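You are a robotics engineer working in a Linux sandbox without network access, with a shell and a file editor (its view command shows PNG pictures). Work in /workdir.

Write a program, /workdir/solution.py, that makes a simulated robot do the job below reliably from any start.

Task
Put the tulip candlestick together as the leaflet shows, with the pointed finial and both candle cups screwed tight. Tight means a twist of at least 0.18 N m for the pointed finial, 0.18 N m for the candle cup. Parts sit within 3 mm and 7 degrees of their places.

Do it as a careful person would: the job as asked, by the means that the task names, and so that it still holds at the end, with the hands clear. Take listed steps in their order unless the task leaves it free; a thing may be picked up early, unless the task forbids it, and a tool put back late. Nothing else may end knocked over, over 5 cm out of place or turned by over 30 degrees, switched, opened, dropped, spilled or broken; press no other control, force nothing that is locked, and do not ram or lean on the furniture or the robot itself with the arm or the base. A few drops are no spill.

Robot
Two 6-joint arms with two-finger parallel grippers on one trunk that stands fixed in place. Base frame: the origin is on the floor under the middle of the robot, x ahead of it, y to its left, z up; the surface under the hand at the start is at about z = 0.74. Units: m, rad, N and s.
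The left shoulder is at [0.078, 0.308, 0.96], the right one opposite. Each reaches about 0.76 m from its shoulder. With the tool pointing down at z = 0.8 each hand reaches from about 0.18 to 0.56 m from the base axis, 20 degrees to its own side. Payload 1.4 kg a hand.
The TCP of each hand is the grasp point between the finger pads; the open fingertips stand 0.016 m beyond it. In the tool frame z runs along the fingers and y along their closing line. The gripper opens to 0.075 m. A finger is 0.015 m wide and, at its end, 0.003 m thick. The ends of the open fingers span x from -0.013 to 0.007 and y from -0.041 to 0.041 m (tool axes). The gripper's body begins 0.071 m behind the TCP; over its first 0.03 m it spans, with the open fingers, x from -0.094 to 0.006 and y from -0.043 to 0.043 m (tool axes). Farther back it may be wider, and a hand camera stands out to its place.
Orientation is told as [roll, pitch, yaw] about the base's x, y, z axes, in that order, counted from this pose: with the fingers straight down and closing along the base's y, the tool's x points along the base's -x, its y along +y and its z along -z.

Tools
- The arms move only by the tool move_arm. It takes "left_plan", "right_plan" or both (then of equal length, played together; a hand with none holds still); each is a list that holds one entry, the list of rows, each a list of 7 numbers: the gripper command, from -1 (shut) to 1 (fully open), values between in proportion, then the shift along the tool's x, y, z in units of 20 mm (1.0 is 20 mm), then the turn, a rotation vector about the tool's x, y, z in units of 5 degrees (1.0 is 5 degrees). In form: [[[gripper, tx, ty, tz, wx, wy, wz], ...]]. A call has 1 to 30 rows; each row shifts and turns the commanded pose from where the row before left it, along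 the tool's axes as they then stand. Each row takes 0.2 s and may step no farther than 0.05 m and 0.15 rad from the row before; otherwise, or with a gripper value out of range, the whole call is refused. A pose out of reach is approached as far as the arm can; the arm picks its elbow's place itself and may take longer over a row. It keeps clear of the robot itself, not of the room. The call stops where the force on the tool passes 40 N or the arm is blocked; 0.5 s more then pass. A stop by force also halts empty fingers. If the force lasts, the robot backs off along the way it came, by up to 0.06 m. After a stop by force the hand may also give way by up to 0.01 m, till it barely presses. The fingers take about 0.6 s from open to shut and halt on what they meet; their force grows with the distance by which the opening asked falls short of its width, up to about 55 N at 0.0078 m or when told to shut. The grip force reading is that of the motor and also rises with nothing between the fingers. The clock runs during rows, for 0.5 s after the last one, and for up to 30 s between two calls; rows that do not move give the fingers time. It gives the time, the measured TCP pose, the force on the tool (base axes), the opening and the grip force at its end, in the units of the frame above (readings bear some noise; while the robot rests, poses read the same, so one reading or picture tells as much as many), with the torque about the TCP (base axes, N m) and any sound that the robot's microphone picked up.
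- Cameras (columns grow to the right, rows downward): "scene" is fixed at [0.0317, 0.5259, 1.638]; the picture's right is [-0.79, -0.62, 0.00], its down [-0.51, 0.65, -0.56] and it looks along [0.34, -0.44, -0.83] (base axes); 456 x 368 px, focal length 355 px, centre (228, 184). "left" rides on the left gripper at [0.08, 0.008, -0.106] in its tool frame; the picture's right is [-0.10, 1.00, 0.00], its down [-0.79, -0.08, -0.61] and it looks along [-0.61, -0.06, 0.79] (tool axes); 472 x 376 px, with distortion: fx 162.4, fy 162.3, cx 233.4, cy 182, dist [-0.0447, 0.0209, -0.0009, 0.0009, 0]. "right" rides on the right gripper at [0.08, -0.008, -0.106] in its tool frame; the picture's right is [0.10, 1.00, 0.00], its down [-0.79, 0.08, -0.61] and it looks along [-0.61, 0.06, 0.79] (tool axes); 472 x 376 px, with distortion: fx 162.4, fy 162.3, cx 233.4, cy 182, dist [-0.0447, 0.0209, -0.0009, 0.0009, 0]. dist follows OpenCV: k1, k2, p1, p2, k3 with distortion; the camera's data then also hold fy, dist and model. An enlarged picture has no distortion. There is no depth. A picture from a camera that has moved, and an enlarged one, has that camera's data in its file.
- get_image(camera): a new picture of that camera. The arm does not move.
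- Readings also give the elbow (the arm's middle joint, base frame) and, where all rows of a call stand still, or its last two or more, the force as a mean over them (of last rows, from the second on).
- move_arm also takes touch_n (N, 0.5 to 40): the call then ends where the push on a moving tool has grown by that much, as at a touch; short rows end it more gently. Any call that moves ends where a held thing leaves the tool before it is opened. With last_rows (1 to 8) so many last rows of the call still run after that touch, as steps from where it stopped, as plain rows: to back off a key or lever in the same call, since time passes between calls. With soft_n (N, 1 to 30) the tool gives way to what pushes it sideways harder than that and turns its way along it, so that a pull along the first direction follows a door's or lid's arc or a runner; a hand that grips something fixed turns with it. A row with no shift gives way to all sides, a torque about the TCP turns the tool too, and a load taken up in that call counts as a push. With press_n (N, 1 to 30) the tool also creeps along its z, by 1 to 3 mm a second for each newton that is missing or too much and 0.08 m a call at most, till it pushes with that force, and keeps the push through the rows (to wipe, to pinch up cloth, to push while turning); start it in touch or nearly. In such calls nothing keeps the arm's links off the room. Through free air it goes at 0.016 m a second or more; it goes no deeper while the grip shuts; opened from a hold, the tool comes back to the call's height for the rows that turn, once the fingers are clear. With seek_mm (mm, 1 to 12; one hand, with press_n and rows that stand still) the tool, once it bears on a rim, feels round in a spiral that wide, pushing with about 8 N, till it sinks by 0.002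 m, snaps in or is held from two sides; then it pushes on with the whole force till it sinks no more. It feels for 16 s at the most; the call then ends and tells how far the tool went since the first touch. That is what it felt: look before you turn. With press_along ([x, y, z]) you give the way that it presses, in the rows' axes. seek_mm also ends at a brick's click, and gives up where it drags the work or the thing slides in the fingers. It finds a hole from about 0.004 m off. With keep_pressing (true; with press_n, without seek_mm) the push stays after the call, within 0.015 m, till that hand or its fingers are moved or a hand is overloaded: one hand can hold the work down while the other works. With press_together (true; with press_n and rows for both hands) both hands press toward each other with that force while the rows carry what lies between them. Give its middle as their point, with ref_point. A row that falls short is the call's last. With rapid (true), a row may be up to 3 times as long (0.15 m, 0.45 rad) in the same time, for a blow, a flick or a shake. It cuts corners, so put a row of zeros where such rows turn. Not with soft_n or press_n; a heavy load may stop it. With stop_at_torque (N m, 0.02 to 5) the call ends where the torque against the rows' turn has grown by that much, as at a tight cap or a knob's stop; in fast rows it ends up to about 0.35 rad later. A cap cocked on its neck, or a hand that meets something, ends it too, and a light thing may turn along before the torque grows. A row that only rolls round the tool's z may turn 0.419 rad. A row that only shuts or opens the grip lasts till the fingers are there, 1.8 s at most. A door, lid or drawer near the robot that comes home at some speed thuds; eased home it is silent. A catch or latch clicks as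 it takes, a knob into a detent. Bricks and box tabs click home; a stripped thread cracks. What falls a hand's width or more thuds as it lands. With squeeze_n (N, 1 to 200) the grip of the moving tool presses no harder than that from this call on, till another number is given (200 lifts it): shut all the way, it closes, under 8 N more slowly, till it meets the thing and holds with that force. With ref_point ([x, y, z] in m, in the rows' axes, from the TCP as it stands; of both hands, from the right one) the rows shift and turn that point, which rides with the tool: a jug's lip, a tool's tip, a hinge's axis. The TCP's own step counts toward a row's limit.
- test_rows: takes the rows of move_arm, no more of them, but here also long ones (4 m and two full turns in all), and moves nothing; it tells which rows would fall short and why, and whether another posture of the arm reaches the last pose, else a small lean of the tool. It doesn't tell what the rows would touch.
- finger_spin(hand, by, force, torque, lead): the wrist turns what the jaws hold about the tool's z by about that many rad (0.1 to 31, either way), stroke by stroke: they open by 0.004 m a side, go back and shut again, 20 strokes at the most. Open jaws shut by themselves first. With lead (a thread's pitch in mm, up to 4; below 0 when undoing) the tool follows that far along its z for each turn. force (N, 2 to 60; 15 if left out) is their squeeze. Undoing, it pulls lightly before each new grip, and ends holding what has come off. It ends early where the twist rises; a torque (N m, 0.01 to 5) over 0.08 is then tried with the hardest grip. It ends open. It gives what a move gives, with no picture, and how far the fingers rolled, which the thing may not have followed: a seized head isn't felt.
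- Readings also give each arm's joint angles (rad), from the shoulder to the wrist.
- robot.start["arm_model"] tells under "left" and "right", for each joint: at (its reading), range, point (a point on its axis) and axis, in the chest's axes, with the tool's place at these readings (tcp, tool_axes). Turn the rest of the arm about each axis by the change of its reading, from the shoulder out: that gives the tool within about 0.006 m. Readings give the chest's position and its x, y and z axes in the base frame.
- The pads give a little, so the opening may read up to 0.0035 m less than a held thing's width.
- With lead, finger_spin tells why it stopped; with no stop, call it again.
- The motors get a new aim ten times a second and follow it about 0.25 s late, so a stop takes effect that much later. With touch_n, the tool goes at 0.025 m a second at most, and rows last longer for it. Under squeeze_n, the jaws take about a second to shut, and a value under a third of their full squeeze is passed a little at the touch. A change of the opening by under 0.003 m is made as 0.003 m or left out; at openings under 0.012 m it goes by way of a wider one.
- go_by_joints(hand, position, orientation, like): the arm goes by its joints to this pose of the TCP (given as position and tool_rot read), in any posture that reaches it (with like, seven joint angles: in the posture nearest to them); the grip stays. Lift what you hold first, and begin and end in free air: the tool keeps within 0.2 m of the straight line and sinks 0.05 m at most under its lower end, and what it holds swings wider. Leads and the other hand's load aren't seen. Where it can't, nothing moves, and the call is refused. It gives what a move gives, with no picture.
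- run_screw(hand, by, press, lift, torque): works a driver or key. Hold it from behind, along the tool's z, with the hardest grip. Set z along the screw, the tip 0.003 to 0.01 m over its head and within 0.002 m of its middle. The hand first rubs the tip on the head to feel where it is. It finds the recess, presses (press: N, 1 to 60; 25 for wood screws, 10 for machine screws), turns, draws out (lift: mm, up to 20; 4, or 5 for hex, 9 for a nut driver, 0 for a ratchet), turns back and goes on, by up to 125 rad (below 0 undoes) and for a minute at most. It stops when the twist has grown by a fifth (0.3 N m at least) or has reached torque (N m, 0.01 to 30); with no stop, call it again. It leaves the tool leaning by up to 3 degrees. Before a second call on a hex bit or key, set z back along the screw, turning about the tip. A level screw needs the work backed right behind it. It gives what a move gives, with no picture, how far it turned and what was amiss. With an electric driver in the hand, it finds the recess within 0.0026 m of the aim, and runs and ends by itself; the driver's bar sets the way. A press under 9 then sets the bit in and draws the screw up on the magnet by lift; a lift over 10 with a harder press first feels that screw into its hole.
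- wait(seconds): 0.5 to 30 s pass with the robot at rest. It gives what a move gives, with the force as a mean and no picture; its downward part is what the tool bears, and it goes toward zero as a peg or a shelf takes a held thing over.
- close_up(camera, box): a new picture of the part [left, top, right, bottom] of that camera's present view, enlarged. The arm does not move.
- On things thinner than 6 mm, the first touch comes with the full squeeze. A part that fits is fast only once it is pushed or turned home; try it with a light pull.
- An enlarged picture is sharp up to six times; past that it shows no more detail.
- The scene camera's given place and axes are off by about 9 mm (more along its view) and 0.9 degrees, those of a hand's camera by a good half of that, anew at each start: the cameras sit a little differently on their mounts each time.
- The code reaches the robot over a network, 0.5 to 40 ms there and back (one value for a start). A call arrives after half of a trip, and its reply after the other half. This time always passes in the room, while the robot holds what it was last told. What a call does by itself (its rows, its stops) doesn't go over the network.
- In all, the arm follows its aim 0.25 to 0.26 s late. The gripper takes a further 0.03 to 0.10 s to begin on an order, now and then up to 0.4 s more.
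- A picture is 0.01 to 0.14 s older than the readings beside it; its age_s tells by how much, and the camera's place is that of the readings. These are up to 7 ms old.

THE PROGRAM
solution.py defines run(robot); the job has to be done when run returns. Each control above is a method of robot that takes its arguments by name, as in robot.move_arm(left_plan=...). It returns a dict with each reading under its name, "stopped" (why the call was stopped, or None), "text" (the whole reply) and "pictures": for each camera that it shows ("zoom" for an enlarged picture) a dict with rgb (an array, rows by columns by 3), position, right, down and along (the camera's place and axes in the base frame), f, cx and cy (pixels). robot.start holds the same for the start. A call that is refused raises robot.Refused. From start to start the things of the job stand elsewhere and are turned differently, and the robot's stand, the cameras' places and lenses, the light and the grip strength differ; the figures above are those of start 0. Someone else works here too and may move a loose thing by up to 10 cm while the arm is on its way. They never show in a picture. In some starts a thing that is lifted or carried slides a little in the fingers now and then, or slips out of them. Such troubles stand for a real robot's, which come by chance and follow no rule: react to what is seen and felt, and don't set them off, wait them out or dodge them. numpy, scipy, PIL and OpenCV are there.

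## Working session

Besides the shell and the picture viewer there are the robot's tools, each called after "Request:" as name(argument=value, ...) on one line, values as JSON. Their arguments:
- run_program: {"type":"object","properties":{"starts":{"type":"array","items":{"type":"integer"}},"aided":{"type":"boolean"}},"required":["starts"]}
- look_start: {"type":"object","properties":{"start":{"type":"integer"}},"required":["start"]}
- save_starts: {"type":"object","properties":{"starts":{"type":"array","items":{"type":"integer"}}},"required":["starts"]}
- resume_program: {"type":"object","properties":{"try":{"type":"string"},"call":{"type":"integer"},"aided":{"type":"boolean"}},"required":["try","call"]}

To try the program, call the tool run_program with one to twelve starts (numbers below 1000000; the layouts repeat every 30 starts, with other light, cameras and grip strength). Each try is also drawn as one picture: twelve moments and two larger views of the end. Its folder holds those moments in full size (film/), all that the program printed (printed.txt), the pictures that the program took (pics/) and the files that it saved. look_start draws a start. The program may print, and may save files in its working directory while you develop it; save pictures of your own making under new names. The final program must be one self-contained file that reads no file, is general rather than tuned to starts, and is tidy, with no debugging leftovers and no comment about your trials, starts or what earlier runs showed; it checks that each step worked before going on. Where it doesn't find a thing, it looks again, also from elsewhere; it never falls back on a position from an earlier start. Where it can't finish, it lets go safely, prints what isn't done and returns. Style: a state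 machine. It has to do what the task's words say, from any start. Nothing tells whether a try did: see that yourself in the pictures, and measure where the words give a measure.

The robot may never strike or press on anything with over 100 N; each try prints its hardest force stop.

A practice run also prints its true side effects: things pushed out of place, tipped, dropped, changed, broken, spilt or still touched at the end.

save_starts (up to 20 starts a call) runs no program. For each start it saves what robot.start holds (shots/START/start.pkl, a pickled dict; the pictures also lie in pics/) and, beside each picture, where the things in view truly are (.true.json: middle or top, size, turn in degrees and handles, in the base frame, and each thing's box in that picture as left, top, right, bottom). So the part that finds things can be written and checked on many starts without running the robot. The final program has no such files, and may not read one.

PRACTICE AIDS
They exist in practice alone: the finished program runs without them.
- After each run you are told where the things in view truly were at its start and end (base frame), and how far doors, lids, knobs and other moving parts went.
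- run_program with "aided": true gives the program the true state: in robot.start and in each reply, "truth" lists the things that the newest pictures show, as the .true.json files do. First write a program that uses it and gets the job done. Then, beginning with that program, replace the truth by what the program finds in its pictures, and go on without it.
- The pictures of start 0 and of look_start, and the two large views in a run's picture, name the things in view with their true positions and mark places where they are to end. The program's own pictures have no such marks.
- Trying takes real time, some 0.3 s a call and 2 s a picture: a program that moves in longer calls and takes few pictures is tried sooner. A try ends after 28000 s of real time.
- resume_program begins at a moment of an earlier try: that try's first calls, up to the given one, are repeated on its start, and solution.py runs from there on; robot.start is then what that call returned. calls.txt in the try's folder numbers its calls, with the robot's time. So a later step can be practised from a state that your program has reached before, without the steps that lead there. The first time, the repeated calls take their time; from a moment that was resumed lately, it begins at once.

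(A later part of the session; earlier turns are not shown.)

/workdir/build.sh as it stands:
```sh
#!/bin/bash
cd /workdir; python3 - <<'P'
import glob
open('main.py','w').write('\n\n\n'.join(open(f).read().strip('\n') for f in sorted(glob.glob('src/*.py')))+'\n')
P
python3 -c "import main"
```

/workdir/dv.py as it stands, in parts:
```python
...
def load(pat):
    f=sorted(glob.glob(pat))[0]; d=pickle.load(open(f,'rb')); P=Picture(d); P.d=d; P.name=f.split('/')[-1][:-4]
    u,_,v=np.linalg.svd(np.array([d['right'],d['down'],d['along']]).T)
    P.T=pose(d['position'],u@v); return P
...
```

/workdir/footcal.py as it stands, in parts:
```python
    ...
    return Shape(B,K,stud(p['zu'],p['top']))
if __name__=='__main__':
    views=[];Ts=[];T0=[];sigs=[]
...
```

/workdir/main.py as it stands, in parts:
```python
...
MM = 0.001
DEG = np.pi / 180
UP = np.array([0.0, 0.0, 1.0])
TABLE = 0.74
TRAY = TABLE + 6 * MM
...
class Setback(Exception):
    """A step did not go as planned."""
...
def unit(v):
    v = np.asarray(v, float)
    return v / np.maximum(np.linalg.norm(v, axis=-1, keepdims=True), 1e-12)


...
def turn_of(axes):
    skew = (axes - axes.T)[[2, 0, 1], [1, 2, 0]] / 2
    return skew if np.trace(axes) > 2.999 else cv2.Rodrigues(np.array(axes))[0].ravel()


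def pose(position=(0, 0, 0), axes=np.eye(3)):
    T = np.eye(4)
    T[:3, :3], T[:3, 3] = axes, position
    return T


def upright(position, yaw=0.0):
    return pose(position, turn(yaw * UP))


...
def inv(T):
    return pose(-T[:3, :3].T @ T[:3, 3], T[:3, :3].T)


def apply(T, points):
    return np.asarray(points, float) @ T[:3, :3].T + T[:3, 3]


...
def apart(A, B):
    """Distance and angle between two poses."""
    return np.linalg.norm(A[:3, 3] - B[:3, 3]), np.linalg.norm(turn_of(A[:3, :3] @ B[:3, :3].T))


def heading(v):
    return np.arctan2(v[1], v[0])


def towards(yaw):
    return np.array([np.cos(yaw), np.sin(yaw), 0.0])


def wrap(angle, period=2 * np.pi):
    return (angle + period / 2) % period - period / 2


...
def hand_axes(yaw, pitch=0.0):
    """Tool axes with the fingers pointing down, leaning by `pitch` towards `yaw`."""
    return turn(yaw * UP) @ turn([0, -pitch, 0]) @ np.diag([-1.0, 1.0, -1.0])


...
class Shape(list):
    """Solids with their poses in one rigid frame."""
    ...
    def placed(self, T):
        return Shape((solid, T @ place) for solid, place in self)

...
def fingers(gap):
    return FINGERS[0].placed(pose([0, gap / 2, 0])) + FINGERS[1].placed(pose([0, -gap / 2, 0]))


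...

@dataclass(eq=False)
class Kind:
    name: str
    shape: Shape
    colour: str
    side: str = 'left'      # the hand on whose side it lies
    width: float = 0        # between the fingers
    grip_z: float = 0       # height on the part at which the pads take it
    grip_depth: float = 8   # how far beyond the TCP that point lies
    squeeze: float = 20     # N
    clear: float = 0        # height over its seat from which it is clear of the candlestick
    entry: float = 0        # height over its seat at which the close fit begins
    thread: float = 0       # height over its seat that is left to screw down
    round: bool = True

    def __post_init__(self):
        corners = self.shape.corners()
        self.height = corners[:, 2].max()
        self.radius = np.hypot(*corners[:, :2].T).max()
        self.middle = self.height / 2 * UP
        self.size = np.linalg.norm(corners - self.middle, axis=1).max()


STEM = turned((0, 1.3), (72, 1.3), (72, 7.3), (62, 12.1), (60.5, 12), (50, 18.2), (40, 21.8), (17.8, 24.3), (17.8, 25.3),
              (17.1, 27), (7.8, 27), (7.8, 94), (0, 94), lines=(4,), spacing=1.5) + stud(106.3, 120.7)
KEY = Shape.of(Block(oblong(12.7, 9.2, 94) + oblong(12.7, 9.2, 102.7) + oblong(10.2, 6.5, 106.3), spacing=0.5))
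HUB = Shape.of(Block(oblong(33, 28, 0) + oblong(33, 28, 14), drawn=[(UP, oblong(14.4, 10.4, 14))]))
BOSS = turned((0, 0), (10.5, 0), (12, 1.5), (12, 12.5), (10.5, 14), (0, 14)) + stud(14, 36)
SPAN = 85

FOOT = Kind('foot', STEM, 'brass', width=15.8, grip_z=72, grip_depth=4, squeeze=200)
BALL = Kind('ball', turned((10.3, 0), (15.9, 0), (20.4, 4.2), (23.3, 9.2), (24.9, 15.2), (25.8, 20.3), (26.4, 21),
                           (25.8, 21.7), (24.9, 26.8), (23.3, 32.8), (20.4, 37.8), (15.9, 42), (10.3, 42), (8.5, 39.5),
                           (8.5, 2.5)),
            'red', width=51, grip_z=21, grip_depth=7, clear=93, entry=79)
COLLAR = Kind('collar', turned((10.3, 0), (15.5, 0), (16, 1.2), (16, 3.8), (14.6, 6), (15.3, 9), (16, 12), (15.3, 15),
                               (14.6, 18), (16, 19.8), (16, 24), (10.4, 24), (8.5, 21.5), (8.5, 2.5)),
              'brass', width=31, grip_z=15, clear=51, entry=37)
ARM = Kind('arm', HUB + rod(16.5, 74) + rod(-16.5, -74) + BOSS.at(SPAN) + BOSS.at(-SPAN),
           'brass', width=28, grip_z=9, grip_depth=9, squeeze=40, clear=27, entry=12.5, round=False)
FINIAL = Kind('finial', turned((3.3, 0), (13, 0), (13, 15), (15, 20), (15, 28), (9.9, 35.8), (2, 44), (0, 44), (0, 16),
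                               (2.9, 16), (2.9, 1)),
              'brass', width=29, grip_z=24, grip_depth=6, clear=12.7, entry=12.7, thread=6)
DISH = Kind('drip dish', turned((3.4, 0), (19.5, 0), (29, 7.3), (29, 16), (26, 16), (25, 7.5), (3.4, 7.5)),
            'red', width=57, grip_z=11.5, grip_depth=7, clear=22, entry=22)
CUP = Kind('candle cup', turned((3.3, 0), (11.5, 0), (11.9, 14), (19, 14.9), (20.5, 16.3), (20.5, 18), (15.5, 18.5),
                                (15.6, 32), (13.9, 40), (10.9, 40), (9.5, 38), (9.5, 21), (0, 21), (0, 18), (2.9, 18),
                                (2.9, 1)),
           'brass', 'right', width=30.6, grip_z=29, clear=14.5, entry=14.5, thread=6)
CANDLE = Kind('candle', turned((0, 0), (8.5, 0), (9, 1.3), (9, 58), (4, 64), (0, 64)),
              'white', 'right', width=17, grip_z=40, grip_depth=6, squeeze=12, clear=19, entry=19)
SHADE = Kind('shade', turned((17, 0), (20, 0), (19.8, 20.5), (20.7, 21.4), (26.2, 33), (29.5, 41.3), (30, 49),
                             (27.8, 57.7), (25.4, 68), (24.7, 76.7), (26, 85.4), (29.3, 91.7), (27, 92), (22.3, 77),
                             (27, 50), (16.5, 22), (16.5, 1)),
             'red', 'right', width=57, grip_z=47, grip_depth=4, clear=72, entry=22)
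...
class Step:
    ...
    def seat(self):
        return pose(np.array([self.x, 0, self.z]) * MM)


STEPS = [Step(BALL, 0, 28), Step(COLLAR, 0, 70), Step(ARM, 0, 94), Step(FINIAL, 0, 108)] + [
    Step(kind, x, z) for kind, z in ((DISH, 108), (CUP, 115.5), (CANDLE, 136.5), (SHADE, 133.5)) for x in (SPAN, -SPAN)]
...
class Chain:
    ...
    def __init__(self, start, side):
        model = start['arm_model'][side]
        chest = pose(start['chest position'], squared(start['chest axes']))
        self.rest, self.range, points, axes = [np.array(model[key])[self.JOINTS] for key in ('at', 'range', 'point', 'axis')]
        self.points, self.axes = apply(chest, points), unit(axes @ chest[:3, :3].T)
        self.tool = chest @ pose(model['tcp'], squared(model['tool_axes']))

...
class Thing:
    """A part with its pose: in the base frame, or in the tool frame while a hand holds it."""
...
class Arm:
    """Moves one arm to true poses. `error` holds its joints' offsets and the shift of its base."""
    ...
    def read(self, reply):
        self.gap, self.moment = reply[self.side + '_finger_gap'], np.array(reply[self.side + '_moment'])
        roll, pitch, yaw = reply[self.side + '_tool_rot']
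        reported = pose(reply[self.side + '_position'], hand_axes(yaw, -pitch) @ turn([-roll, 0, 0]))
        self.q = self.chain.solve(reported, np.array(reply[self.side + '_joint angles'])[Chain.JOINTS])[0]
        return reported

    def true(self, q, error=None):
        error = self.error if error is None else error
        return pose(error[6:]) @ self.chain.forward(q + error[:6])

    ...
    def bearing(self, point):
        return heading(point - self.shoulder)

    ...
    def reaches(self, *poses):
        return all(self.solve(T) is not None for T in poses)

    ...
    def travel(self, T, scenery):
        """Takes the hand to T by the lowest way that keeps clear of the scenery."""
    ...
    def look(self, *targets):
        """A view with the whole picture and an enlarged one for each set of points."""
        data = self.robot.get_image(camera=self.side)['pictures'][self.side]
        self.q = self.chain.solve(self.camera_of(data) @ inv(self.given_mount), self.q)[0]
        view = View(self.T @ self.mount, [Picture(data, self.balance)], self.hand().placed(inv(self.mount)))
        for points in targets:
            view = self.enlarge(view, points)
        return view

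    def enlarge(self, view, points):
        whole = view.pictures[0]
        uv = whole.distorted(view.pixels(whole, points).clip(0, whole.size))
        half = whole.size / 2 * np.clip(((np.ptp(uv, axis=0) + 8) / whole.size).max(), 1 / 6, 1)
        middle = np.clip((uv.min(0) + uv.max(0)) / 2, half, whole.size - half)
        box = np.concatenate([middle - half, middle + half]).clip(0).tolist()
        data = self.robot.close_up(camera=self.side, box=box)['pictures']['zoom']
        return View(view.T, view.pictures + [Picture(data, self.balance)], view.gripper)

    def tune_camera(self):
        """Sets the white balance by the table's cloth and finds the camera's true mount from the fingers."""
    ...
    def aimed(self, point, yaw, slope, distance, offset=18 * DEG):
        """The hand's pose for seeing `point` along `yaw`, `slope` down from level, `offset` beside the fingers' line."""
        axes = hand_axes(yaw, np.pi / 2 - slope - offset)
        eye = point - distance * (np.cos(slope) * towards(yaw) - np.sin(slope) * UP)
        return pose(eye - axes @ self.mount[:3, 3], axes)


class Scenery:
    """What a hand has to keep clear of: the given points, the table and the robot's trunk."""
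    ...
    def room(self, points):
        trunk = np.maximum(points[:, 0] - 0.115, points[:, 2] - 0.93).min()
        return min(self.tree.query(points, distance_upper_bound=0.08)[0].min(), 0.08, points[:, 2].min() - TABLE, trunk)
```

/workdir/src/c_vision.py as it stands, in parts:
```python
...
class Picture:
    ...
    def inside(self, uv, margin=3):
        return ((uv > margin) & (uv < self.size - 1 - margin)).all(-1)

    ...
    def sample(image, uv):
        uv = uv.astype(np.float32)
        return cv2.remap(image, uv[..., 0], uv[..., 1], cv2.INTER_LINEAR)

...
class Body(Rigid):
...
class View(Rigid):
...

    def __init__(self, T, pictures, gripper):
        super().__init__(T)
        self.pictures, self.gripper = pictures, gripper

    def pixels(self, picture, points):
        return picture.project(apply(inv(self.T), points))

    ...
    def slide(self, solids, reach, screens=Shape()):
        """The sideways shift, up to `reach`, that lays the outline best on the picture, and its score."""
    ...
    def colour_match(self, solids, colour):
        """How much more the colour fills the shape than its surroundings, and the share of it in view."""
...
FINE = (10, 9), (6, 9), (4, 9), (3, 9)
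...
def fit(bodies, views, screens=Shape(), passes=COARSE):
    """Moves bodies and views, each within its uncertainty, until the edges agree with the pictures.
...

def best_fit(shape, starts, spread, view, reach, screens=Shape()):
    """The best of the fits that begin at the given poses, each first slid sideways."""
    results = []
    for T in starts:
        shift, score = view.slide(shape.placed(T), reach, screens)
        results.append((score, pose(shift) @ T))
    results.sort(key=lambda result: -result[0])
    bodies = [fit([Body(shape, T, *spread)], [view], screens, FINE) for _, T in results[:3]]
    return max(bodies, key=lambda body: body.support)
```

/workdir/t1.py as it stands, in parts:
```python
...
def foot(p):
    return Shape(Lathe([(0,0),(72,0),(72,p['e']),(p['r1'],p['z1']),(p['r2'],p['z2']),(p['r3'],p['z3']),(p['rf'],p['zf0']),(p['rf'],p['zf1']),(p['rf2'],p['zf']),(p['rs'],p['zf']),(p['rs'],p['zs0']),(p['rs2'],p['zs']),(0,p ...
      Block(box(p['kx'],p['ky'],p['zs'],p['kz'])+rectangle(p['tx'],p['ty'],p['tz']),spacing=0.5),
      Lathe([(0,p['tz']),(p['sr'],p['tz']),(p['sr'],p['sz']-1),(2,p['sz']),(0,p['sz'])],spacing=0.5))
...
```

```bash
cd /workdir; python3 - <<'E'
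p='src/b_parts.py'; s=open(p).read()
s=s.replace("    squeeze: float = 20     # N\n","    squeeze: float = 20     # N\n    pitches: tuple = (12, 20, 28, 35)\n")
s=s.replace('''        self.size = np.linalg.norm(corners - self.middle, axis=1).max()
''','''        self.size = np.linalg.norm(corners - self.middle, axis=1).max()
        skin = self.shape.skin()
        self.core = self.middle + 0.8 * (skin[::max(1, len(skin) // 50)] - self.middle)

    def box(self, T, spare=0.0):
        """Points round the part at pose T, with room to spare."""
        corners = self.shape.corners()
        return apply(T, list(itertools.product(*zip(corners.min(0) - spare, corners.max(0) + spare))))
''')
s=s.replace("grip_z=72, grip_depth=4, squeeze=200)","grip_z=72, grip_depth=4, squeeze=200, pitches=(30, 36, 42))")
s=s.replace("'red', width=57, grip_z=11.5, grip_depth=7, clear=22, entry=22)","'red', width=57, grip_z=12, grip_depth=9, clear=22, entry=22)")
s=s.replace('''        return pose(np.array([self.x, 0, self.z]) * MM)
''','''        return self.over(0)

    def over(self, height):
        """The part's pose in the foot's frame, `height` mm over its seat."""
        return pose(np.array([self.x, 0, self.z + height]) * MM)
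''')
open(p,'w').write(s)
E
cat > src/e_find.py <<'E'
# ---------------------------------------------------------------- finding things

SPOTS = np.array([(x, y, 0) for x in np.arange(0.16, 0.72, 0.007) for y in np.arange(-0.62, 0.62, 0.007)])


def stances(kind):
    return [upright([0, 0, 0], yaw) for yaw in np.arange(1 if kind.round else 18) * 10 * DEG]


def likely_poses(view, kind, spots, most):
    """Poses on the table at which the kind's colour fills its shape, the best first."""
    picture, options = view.pictures[0], stances(kind)
    mask, size = picture.mask(kind.colour), int(4 * min(kind.size, 0.06) * picture.f / 0.35)
    contrast = mask - 0.7 * cv2.blur(mask, (size, size))
    spots = spots + TRAY * UP
    spots = spots[picture.inside(view.pixels(picture, spots))]
    found = []
    if len(spots):
        scores = np.array([picture.sample(contrast, view.pixels(picture, spots[:, None] + apply(stance, kind.core))).mean(1)
                           for stance in options])
        best = scores.max(0)
        while len(found) < most and best.max() > 0.12:
            i = best.argmax()
            found.append(pose(spots[i]) @ options[scores[:, i].argmax()])
            best[np.linalg.norm(spots - spots[i], axis=1) < max(kind.radius, 25 * MM)] = 0
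    return found


def ground(view, kind, T):
    """The height of what the part stands on: the cloth or a tray."""
    picture = view.pictures[0]
    ring = T[:3, 3] + (kind.radius + 8 * MM) * np.array([towards(a) for a in np.arange(24) * 15 * DEG])
    return TABLE if picture.sample(picture.mask('green'), view.pixels(picture, ring)[None]).mean() > 0.5 else TRAY


def examine(view, kind, T, reach, screens):
    """Fits a part that rests on the table near T. Its `score` tells how well edges and colour agree."""
    yaws = [0] if kind.round else [-6, -2, 2, 6]
    starts = [pose((ground(view, kind, T) - T[2, 3]) * UP) @ T @ upright([0, 0, 0], yaw * DEG) for yaw in yaws]
    body = best_fit(kind.shape, starts, (6, 1.5, 0.7, 1e-3 if kind.round else 5), view, reach, screens, level=True)
    match, shown = view.colour_match(body.solids(), kind.colour)
    body.score = (body.support + 0.25 * min(match, 0.6) - 0.1) * (shown > 0.3)
    return body


def calibrate(arms, sightings):
    """Sets the arms' errors so that all sightings of the foot agree. Returns its places and each sighting's misfit.

    A sighting is an arm, its joint readings, the foot's pose in its camera and the number of the foot's place.
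    """
    spread = np.array([3 * DEG] * 6 + [20 * MM] * 3)
    marks = np.array([[0, 0, 0], [0, 0, FOOT.height]])
    guesses = {place: (arm.true(q) @ arm.mount @ T)[:2, 3] for arm, q, T, place in sightings}

    def unpack(x):
        errors = {arm: x[9 * i:9 * i + 9] * spread for i, arm in enumerate(arms)}
        return errors, {place: np.append(guesses[place] + 0.02 * xy, TABLE) for place, xy in zip(guesses, x[18:].reshape(-1, 2))}

    def misfits(x):
        errors, places = unpack(x)
        rows = []
        for arm, q, T, place in sightings:
            seen = apply(T, marks)
            miss = apply(inv(arm.true(q, errors[arm]) @ arm.mount), places[place] + marks) - seen
            rows.append((miss - 0.5 * unit(seen) * (miss * unit(seen)).sum(1, keepdims=True)).ravel() / (0.7 * MM))
        return np.array(rows)

    def residuals(x):
        rows = misfits(x)
        return np.concatenate([(rows / (1 + (rows ** 2).mean(1, keepdims=True) / 4) ** 0.25).ravel(), x[:18]])

    x = least_squares(residuals, np.zeros(18 + 2 * len(guesses)), method='lm').x
    errors, places = unpack(x)
    for arm in arms:
        arm.error = errors[arm]
    return places, np.sqrt((misfits(x) ** 2).mean(1))


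def key_yaw(sights):
    """The direction of the key on the stem, from pairs of a view and the foot's pose in it."""
    yaws = np.arange(36) * 5 * DEG
    scores = np.array([[fit([Body(KEY, T @ upright([0, 0, 0], yaw - heading(T[:3, 0])), 0.2, 0.2)], [view], STEM.placed(T),
                            [(3, 9)]).support for yaw in yaws] for view, T in sights]).mean(0)
    off = wrap(yaws - yaws[scores.argmax()], np.pi)
    return yaws[scores.argmax()] + np.average(off, weights=np.exp(40 * scores) * (np.abs(off) < 12 * DEG))
E
python3 - <<'E'
p='/workdir/src/c_vision.py'; s=open(p).read()
s=s.replace('''def best_fit(shape, starts, spread, view, reach, screens=Shape()):
    """The best of the fits that begin at the given poses, each first slid sideways."""
    results = []
    for T in starts:
        shift, score = view.slide(shape.placed(T), reach, screens)
''','''def best_fit(shape, starts, spread, view, reach, screens=Shape(), level=False):
    """The best of the fits that begin at the given poses, each first slid across the picture (`level`: at one height)."""
    results = []
    for T in starts:
        shift, score = view.slide(shape.placed(T), reach, screens)
        if level:
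            ray = apply(T, shape.corners().mean(0)) + shift - view.T[:3, 3]
            shift = shift - ray * shift[2] / ray[2]
''')
open(p,'w').write(s)
E
cat > src/f_job.py <<'E'
# ---------------------------------------------------------------- the job

def backed(T, distance):
    """The hand's pose T drawn back along its fingers."""
    return T @ pose(-distance * UP)


def lifted(T, height):
    return pose(height * UP) @ T


class Job:
    """The state machine: each state is a method that returns the next one."""

    def __init__(self, robot):
        self.robot = robot
        self.arms = [Arm(robot, side) for side in ('left', 'right')]
        self.worker = self.arms[0]
        self.foot = None
        self.sightings = []
        self.foot_placed = False
        self.loose, self.built, self.steps = [], [], list(STEPS)
        self.setbacks = 0

    def run(self, state=None):
        state = state or self.prepare
        while state:
            try:
                state = state()
            except (Setback, self.robot.Refused) as trouble:
                print(f'Setback in {state.__name__}: {trouble}')
                self.setbacks += 1
                state = None

    # -------- what is where

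    @property
    def step(self):
        return self.steps[0]

    @property
    def watcher(self):
        return self.other(self.worker)

    def other(self, arm):
        return self.arms[arm is self.arms[0]]

    def stick(self):
        """The shape of what is built, in the foot's frame."""
        return sum((part.solids() for part in self.built), STEM + KEY)

    def solids(self, *without):
        things = [thing.solids() for thing in self.loose if thing not in without]
        return sum(things, Shape() if self.foot is None or FOOT in without else self.stick().placed(self.foot))

    def scenery(self, arm, *without, busy=()):
        other, solids = self.other(arm), self.solids(*without)
        return Scenery(apply(other.T, other.bulk()), *[solids.skin()] if solids else [], *busy)

    def park(self, arm):
        T = pose(arm.shoulder * [1, 1, 0] + [0.25, 0, 1.0], hand_axes(0, 20 * DEG))
        if apart(arm.T, T)[0] > 0.03:
            arm.travel(T, self.scenery(arm))

    def watch(self, arm, point, busy=()):
        """Takes the arm to where its camera sees `point` from the side, clear of the other hand's work."""
        scenery, bulk = self.scenery(arm, busy=busy), arm.bulk()
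        for distance, slope, swing in itertools.product((0.25, 0.28, 0.31, 0.34), (22, 30, 38), (0, 15, -15, 30, -30)):
            T = arm.aimed(point, arm.bearing(point) + swing * DEG, slope * DEG, distance)
            if arm.reaches(T) and scenery.room(apply(T, bulk)) > 30 * MM:
                return arm.travel(T, self.scenery(arm))
        raise Setback(f'the {arm.side} hand has no place to watch from')

    def sight_foot(self, arm, guess=None):
        """The foot as an arm that may be badly calibrated sees it: a view and the foot's pose, or None."""
        view = arm.look()
        spots = SPOTS[np.abs(SPOTS[:, 1]) < 0.25] if guess is None else SPOTS[np.hypot(*(SPOTS - guess).T[:2]) < 0.16]
        for T in likely_poses(view, FOOT, spots, 3):
            ray = T[:3, 3] - view.T[:3, 3]
            close = arm.enlarge(view, FOOT.box(T, 15 * MM))
            body = best_fit(STEM, [pose(share * ray) @ T for share in np.arange(-0.15, 0.16, 0.05)], (15, 15, 4), close, 30 * MM)
            if fit([body], [close], passes=FINE).support > 0.25:
                close = arm.enlarge(close, apply(body.T, [[0, 0, 0.06], [0, 0, 0.135]]))
                if fit([body], [close], passes=FINE).support > 0.4:
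                    return close, body.T
        return None

    def survey(self, arm, kinds, yaw, reach, pitch):
        """Looks down at the table for parts of the given kinds that are not accounted for."""
        arm.travel(pose(arm.shoulder * [1, 1, 0] + reach * towards(yaw) + 1.0 * UP, hand_axes(yaw, pitch)), self.scenery(arm))
        view, known, spots = arm.look(), self.solids(), SPOTS[np.hypot(*(SPOTS - arm.shoulder).T[:2]) < 0.66]
        free = Scenery(known.skin() * [1, 1, 0]).tree
        spots = spots[free.query(spots)[0] > 12 * MM]
        found, closes = [], []
        for kind in kinds:
            for T in likely_poses(view, kind, spots, self.missing(kind) + 2):
                close = next((c for at, size, c in closes if apart(at, T)[0] + kind.size < size + 8 * MM), None)
                if close is None:
                    close = arm.enlarge(view, kind.box(T, 20 * MM))
                    closes.append((T, kind.size, close))
                found.append((examine(close, kind, T, 12 * MM, known), kind))
        for body, kind in sorted(found, key=lambda pair: -pair[0].score):
            apart_from_rest = Scenery(self.solids().skin()).tree.query(body.solids().skin())[0].min() > 5 * MM
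            if body.score > 0.42 and self.missing(kind) and apart_from_rest:
                self.loose.append(Thing(kind, body.T))

    def missing(self, kind):
        return sum(step.kind is kind for step in self.steps) - sum(thing.kind is kind for thing in self.loose)

    # -------- states: getting ready

    def prepare(self):
        for arm in self.arms:
            self.park(arm)
            arm.tune_camera()
        return self.find_foot

    def find_foot(self):
        for reach, pitch, arm in [(r, p, arm) for r, p in ((0.3, 30), (0.36, 35), (0.24, 15)) for arm in self.arms]:
            yaw = arm.bearing(np.array([0.5, 0, 0]))
            arm.travel(pose(arm.shoulder * [1, 1, 0] + reach * towards(yaw) + UP, hand_axes(yaw, pitch * DEG)), self.scenery(arm))
            sight = self.sight_foot(arm)
            if sight:
                self.foot, self.worker = upright([*sight[1][:2, 3], TABLE]), arm
                return self.measure_foot
            self.park(arm)
        raise Setback('the foot is not to be seen')

    def measure_foot(self):
        """Both cameras see the foot from several sides, which also calibrates the arms."""
        place, fresh, views = len(self.sightings), [], []
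        for arm in (self.worker, self.watcher):
            self.park(self.other(arm))
            for swing, slope, distance in ((0, 45, 0.3), (35, 55, 0.3), (25, 30, 0.3), (-30, 30, 0.3), (-40, 58, 0.3)):
                point = self.foot[:3, 3] + 0.05 * UP
                scenery, bulk = self.scenery(arm), arm.bulk()
                options = (arm.aimed(point, arm.bearing(point) + share * swing * DEG, (slope + more) * DEG, distance + farther)
                           for farther in (0, 0.04, 0.08) for share in (1, 0.6) for more in (0, -8, 8))
                T = next((T for T in options if arm.reaches(T) and scenery.room(apply(T, bulk)) > 45 * MM and T[2, 3] > 0.89), None)
                if T is not None:
                    arm.travel(T, scenery)
                    sight = self.sight_foot(arm, point)
                    if sight:
                        fresh.append((arm, arm.q, inv(sight[0].T) @ sight[1], place))
                        views.append(sight[0])
        if min(sum(sighting[0] is arm for sighting in fresh) for arm in self.arms) < 3:
            raise Setback('too few views show the foot')
        places, misfit = calibrate(self.arms, self.sightings + fresh)
        if np.median(misfit[place:]) > 2.5:
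            raise Setback('the views of the foot disagree')
        self.sightings += fresh
        for (arm, q, _, _), view in zip(fresh, views):
            view.T = arm.true(q) @ arm.mount
        yaw = key_yaw([(view, view.T @ sighting[2]) for sighting, view in zip(fresh, views)])
        self.foot = upright(places[place], yaw % np.pi)
        self.worker = self.watcher
        return self.next_step if self.foot_placed else self.find_parts

    def find_parts(self):
        for arm in self.arms:
            self.park(self.other(arm))
            for reach, pitch in ((0.3, 20), (0.38, 28), (0.22, 12)):
                kinds = [kind for kind in PARTS if kind.side == arm.side and self.missing(kind)]
                if kinds:
                    self.survey(arm, kinds, 0, reach, pitch * DEG)
        return None


def run(robot):
    Job(robot).run()
E
cat >> src/b_parts.py <<'E'
E
python3 - <<'E'
p='/workdir/src/b_parts.py'; s=open(p).read()
s=s.replace('''

@dataclass(eq=False)
class Step:''','''PARTS = ARM, SHADE, BALL, DISH, CANDLE, CUP, FINIAL, COLLAR


@dataclass(eq=False)
class Step:''')
open(p,'w').write(s)
E
cat > dev.py <<'E'
"""Development harness: logging, recording, replay, resume."""
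import sys, os, pickle, time, io, json, glob, traceback
import numpy as np, cv2
sys.path.insert(0,'/workdir')
import main as M
from main import *
np.set_printoptions(precision=1,suppress=True,linewidth=200)
class S: robot=None; n=0; t=0; truth=[]; job=None; fits=[]; shots=0
def mm(v): return (np.array(v)*1e3).round(1)
def log(*a): print(f'[{S.n} {S.t:.0f}s]',*a)
def pack(r):
    r=dict(r)
    if 'pictures' in r: r['pictures']={k:{**p,'rgb':cv2.imencode('.png',np.asarray(p['rgb']),[cv2.IMWRITE_PNG_COMPRESSION,1])[1]} for k,p in r['pictures'].items()}
    return r
def unpack(r):
    if 'pictures' in r: r['pictures']={k:{**p,'rgb':cv2.imdecode(p['rgb'],1)} for k,p in r['pictures'].items()}
    return r
class Tap:
    def __init__(s,robot,start=None,record=True):
        s.r=robot; s.start=start or robot.start; s.Refused=robot.Refused
        s.f=open('rec.pkl','wb') if record else None
        if s.f: pickle.dump(('start',{},pack(s.start)),s.f)
    def __getattr__(s,name):
        def call(**k):
            try: r=getattr(s.r,name)(**k)
            except s.Refused as e:
                if s.f: pickle.dump((name,k,str(e)),s.f); s.f.flush()
                raise
            S.n+=1; S.t=r.get('t',S.t)
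            if r.get('truth') is not None: S.truth=r['truth']
            if s.f: pickle.dump((name,k,pack(r)),s.f); s.f.flush()
            if name not in('get_image','close_up'):
                ex=[l for l in r['text'].split('\n') if l.strip() and not l.startswith(('t:','left_','right_','chest ')) and 'allow' not in l]
                if ex: log('TEXT',' | '.join(ex)[:330])
            return r
        return call
class End(BaseException): pass
class Replay:
    class Refused(Exception): pass
    def __init__(s,d,skip=0,stop=10**9):
        s.f=open(d+'/rec.pkl','rb'); s.start=unpack(pickle.load(s.f)[2]); s.stop=stop
        while skip>0: skip-=not isinstance(pickle.load(s.f)[2],str)
    def __getattr__(s,name):
        def call(**k):
            if S.n>=s.stop: raise End('stop')
            try: n,kk,r=pickle.load(s.f)
            except EOFError: raise End('eof')
            if n!=name: raise End(f'replay has {n}, asked {name}')
            if isinstance(r,str): raise s.Refused(r)
            return unpack(r)
        return call
NAMED={k:v for k,v in vars(M).items() if isinstance(v,Kind)}; NAMED.update({f'step{i}':s for i,s in enumerate(STEPS)})
class P(pickle.Pickler):
    def persistent_id(s,o):
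        if isinstance(o,Tap): return 'robot'
        if isinstance(o,(Kind,Step)): return next(k for k,v in NAMED.items() if v is o)
class U(pickle.Unpickler):
    def persistent_load(s,k): return S.robot if k=='robot' else NAMED[k]
def overlay(view,bodies,screens=Shape(),level=-1,text='',crop=True):
    pic=view.pictures[level]; im=cv2.resize(pic.rgb.clip(0,255).astype(np.uint8),None,fx=2,fy=2,interpolation=cv2.INTER_CUBIC)
    for k,b in enumerate(bodies):
        o=sum((x.solids() for x in bodies if x is not b),screens)
        for _,_,uv,_,_ in view.sight(b.solids(),o,[pic]):
            for u,v in uv*2+0.5: cv2.circle(im,(int(round(u)),int(round(v))),1,[(0,255,255),(0,255,0),(255,0,255)][k%3],-1)
    cv2.putText(im,text,(5,28),0,0.9,(255,255,0),2); return im
def show(name,views,bodies,screens=Shape(),text='',levels=(-1,)):
    os.makedirs('ov',exist_ok=True)
    im=np.hstack([overlay(v,bodies,screens,l,text) for v in views for l in levels if l<len(v.pictures)])
    cv2.imwrite(f'ov/{S.n:04d}_{name}.jpg',im[...,::-1],[cv2.IMWRITE_JPEG_QUALITY,80])
def true_of(kind,T):
    c=[t for t in S.truth if t['name'].endswith(kind.name)]; mid=apply(T,kind.middle)
    return min(c,key=lambda t:np.linalg.norm(np.array(t['centre'])-mid)) if c else None
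def versus(kind,T):
    t=true_of(kind,T)
    if t is None: return '(no truth)'
    return f"err{mm(apply(T,kind.middle)-t['centre'])}"+(f" yaw{np.degrees(wrap(heading(T[:3,0])-t['yaw']*DEG,np.pi)):.1f}" if kind in(ARM,FOOT) else '')+(f" tilt{t['tilt']}" if t['tilt'] else '')
def after(owner,name):
    def deco(f):
        old=getattr(owner,name)
        def new(*a,**k):
            r=old(*a,**k); f(r,*a,**k); return r
        new.__name__=name; setattr(owner,name,new)
    return deco
def states(names):
    for name in names:
        def wrapit(name):
            old=getattr(Job,name)
            def new(self):
                log('==',name,self.step.kind.name if self.steps else '',f'real {time.time()-S.t0:.0f}')
                if S.save:
                    os.makedirs('st',exist_ok=True); P(open(f'st/{S.n:04d}_{name}.pkl','wb')).dump(self)
                return old(self)
            new.__name__=name; setattr(Job,name,new)
        if hasattr(Job,name): wrapit(name)
def go(robot,state=None,save=True):
    import hooks
    S.t0=time.time(); S.save=save
    if state:
        d=os.path.dirname(os.path.dirname(state)); n,name=os.path.basename(state)[:-4].split('_',1); S.n=int(n)
        S.robot=Tap(robot,Replay(d).start,save)
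        if save: open('first','w').write(n)
        S.job=U(open(state,'rb')).load(); first=getattr(S.job,name)
    else:
        S.robot=Tap(robot,None,save); S.job=Job(S.robot); first=None
    try: S.job.run(first)
    except Exception: traceback.print_exc(file=sys.stdout)
    log('END',f'real {time.time()-S.t0:.0f}')
def live(robot):
    out=sys.stdout; sys.stdout=open('log.txt','w',buffering=1)
    go(robot,None if 'arm_model' in robot.start else open('/workdir/resume.txt').read().strip())
    sys.stdout=out
    L=open('log.txt').read().split('\n')
    print('\n'.join(l[:160] for l in L if l.startswith(('Setback','Not ','The ','Trace')) or 'END' in l))
def replay(d,state=None,stop=10**9):
    d=os.path.abspath(d); first=int(open(d+'/first').read()) if os.path.exists(d+'/first') else 0
    if state is not None: state=sorted(glob.glob(f'{d}/st/{state:04d}_*'),key=os.path.getmtime)[0]
    R=Replay(d,int(os.path.basename(state)[:4])-first if state else 0,stop); os.makedirs('/workdir/tmp/rp',exist_ok=True); os.chdir('/workdir/tmp/rp')
    try: go(R,state,False)
    except End as e: print('replay ended:',e)
if __name__=='__main__':
    import dev
    dev.replay(sys.argv[1],*[int(a) for a in sys.argv[2:]])
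E
cat > hooks.py <<'E'
from dev import *
import main as M
states('prepare find_foot measure_foot find_parts move_foot next_step search fetch place check screw inspect recover finish put_back'.split())
@after(Arm,'tune_camera')
def _(r,a): d=inv(a.given_mount)@a.mount; log('mount',a.side,mm(d[:3,3]),np.degrees(turn_of(d[:3,:3])),a.balance*100)
@after(Job,'sight_foot')
def _(r,j,a,g=None):
    log('sight',a.side,r and versus(FOOT,r[1]).split(' yaw')[0],'q',np.degrees(a.q).round(0))
    if r: b=fit([Body(STEM,r[1])],[r[0]],passes=[(3,9)]); show('foot',[r[0]],[b],text=f'{b.support:.2f}',levels=(1,2))
@after(M,'calibrate')
def _(r,arms,s):
    for a in arms: log('cal',a.side,np.degrees(a.error[:6]),mm(a.error[6:]))
    log('misfit',r[1],[mm(p) for p in r[0].values()])
@after(Job,'measure_foot')
def _(r,j): log('foot',mm(j.foot[:3,3]),versus(FOOT,j.foot))
@after(M,'examine')
def _(b,view,kind,T,*a):
    log('  exam',kind.name,mm(b.T[:3,3]),f'sup {b.support:.2f} score {b.score:.2f} n {b.count}',versus(kind,b.T)); show('exam_'+kind.name.split()[-1],[view],[b],text=f'{kind.name} {b.score:.2f}')
@after(Job,'survey')
def _(r,j,*a): log('loose',[(t.kind.name.split()[-1],*(t.T[:2,3]*1e3).round().astype(int).tolist()) for t in j.loose])
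E
cat > solution.py <<'E'
import sys; sys.path.insert(0,'/workdir')
import dev
def run(robot): dev.live(robot)
E
./build.sh
```

```text
(no output)
```

Request:
run_program(starts=[0,17], aided=true)

```text
start 0: the program ran to its end; ended at 61 s after 113 calls; force stops 0; side effects: none; picture: runs/017_start0/film.png
truly, at the start (base frame, m): candlestick foot middle [0.457, 0.036, 0.8], turned -79.0 degrees; red glass ball middle [0.263, 0.465, 0.767], turned -86.0 degrees; brass collar middle [0.269, 0.386, 0.758], turned -86.0 degrees; candlestick arm middle [0.39, 0.297, 0.764], turned 4.0 degrees; drip dish middle [0.453, 0.479, 0.754], turned -86.0 degrees; short candle middle [0.373, -0.2, 0.778], turned -89.0 degrees; tulip shade middle [0.478, -0.198, 0.792], turned -89.0 degrees; drip dish middle [0.489, 0.397, 0.754], turned -86.0 degrees; short candle middle [0.375, -0.311, 0.778], turned -89.0 degrees; tulip shade middle [0.48, -0.31, 0.792], turned -89.0 degrees; pointed finial middle [0.354, 0.392, 0.768], turned -86.0 degrees; candle cup middle [0.283, -0.201, 0.766], turned -89.0 degrees; candle cup middle [0.285, -0.313, 0.766], turned -89.0 degrees; right candlestick tray middle [0.394, -0.255, 0.747], turned -89.0 degrees; left candlestick tray middle [0.384, 0.385, 0.747], turned -86.0 degrees; yellow t-shirt middle [0.401, -0.559, 0.773], its own corners (two of the hem, then the upper outer ends) [[0.337, -0.554, 0.741], [0.375, -0.564, 0.741], [0.426, -0.652, 0.741], [0.351, -0.48, 0.741]], the middle of its top edge [0.498, -0.575, 0.741], 22% lying open
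truly, at the end (base frame, m): candlestick foot middle [0.457, 0.036, 0.8], turned -79.0 degrees; red glass ball middle [0.263, 0.465, 0.767], turned -86.0 degrees; brass collar middle [0.269, 0.386, 0.758], turned -86.0 degrees; candlestick arm middle [0.39, 0.297, 0.764], turned 4.0 degrees; drip dish middle [0.453, 0.479, 0.754], turned -86.0 degrees; short candle middle [0.373, -0.2, 0.778], turned -89.0 degrees; tulip shade middle [0.478, -0.198, 0.792], turned -89.0 degrees; drip dish middle [0.489, 0.397, 0.754], turned -86.0 degrees; short candle middle [0.375, -0.311, 0.778], turned -89.0 degrees; tulip shade middle [0.48, -0.31, 0.792], turned -89.0 degrees; pointed finial middle [0.354, 0.392, 0.768], turned -86.0 degrees; candle cup middle [0.283, -0.201, 0.766], turned -89.0 degrees; candle cup middle [0.285, -0.313, 0.766], turned -89.0 degrees; right candlestick tray middle [0.394, -0.255, 0.747], turned -89.0 degrees; left candlestick tray middle [0.384, 0.385, 0.747], turned -86.0 degrees; yellow t-shirt middle [0.401, -0.559, 0.773], its own corners (two of the hem, then the upper outer ends) [[0.337, -0.554, 0.741], [0.375, -0.564, 0.741], [0.426, -0.652, 0.741], [0.351, -0.48, 0.741]], the middle of its top edge [0.498, -0.575, 0.741], 22% lying open
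[113 60s] END real 136

start 17: the program ran to its end; ended at 56 s after 95 calls; force stops 0; side effects: none; picture: runs/017_start17/film.png
truly, at the start (base frame, m): candlestick foot middle [0.487, 0.001, 0.8], turned -74.0 degrees; red glass ball middle [0.358, 0.424, 0.767], turned -103.0 degrees; brass collar middle [0.34, 0.347, 0.758], turned -103.0 degrees; candlestick arm middle [0.43, 0.226, 0.764], turned -13.0 degrees; drip dish middle [0.543, 0.381, 0.754], turned -103.0 degrees; short candle middle [0.393, -0.252, 0.778], turned -92.0 degrees; tulip shade middle [0.498, -0.256, 0.792], turned -92.0 degrees; drip dish middle [0.553, 0.293, 0.754], turned -103.0 degrees; short candle middle [0.389, -0.364, 0.778], turned -92.0 degrees; tulip shade middle [0.494, -0.368, 0.792], turned -92.0 degrees; pointed finial middle [0.423, 0.328, 0.768], turned -103.0 degrees; candle cup middle [0.303, -0.249, 0.766], turned -92.0 degrees; candle cup middle [0.299, -0.361, 0.766], turned -92.0 degrees; right candlestick tray middle [0.411, -0.309, 0.747], turned -92.0 degrees; left candlestick tray middle [0.45, 0.312, 0.747], turned -103.0 degrees
truly, at the end (base frame, m): candlestick foot middle [0.487, 0.001, 0.8], turned -74.0 degrees; red glass ball middle [0.358, 0.424, 0.767], turned -103.0 degrees; brass collar middle [0.34, 0.347, 0.758], turned -103.0 degrees; candlestick arm middle [0.43, 0.226, 0.764], turned -13.0 degrees; drip dish middle [0.543, 0.381, 0.754], turned -103.0 degrees; short candle middle [0.393, -0.252, 0.778], turned -92.0 degrees; tulip shade middle [0.498, -0.256, 0.792], turned -92.0 degrees; drip dish middle [0.553, 0.293, 0.754], turned -103.0 degrees; short candle middle [0.389, -0.364, 0.778],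 turned -92.0 degrees; tulip shade middle [0.494, -0.368, 0.792], turned -92.0 degrees; pointed finial middle [0.423, 0.328, 0.768], turned -103.0 degrees; candle cup middle [0.303, -0.249, 0.766], turned -92.0 degrees; candle cup middle [0.299, -0.361, 0.766], turned -92.0 degrees; left candlestick tray middle [0.45, 0.312, 0.747], turned -103.0 degrees; right candlestick tray middle [0.411, -0.309, 0.747], turned -92.0 degrees; yellow t-shirt middle [0.451, -0.609, 0.773], its own corners (two of the hem, then the upper outer ends) [[0.387, -0.604, 0.741], [0.425, -0.614, 0.741], [0.476, -0.702, 0.741], [0.401, -0.53, 0.741]], the middle of its top edge [0.548, -0.625, 0.741], 22% lying open
[95 55s] END real 120
```

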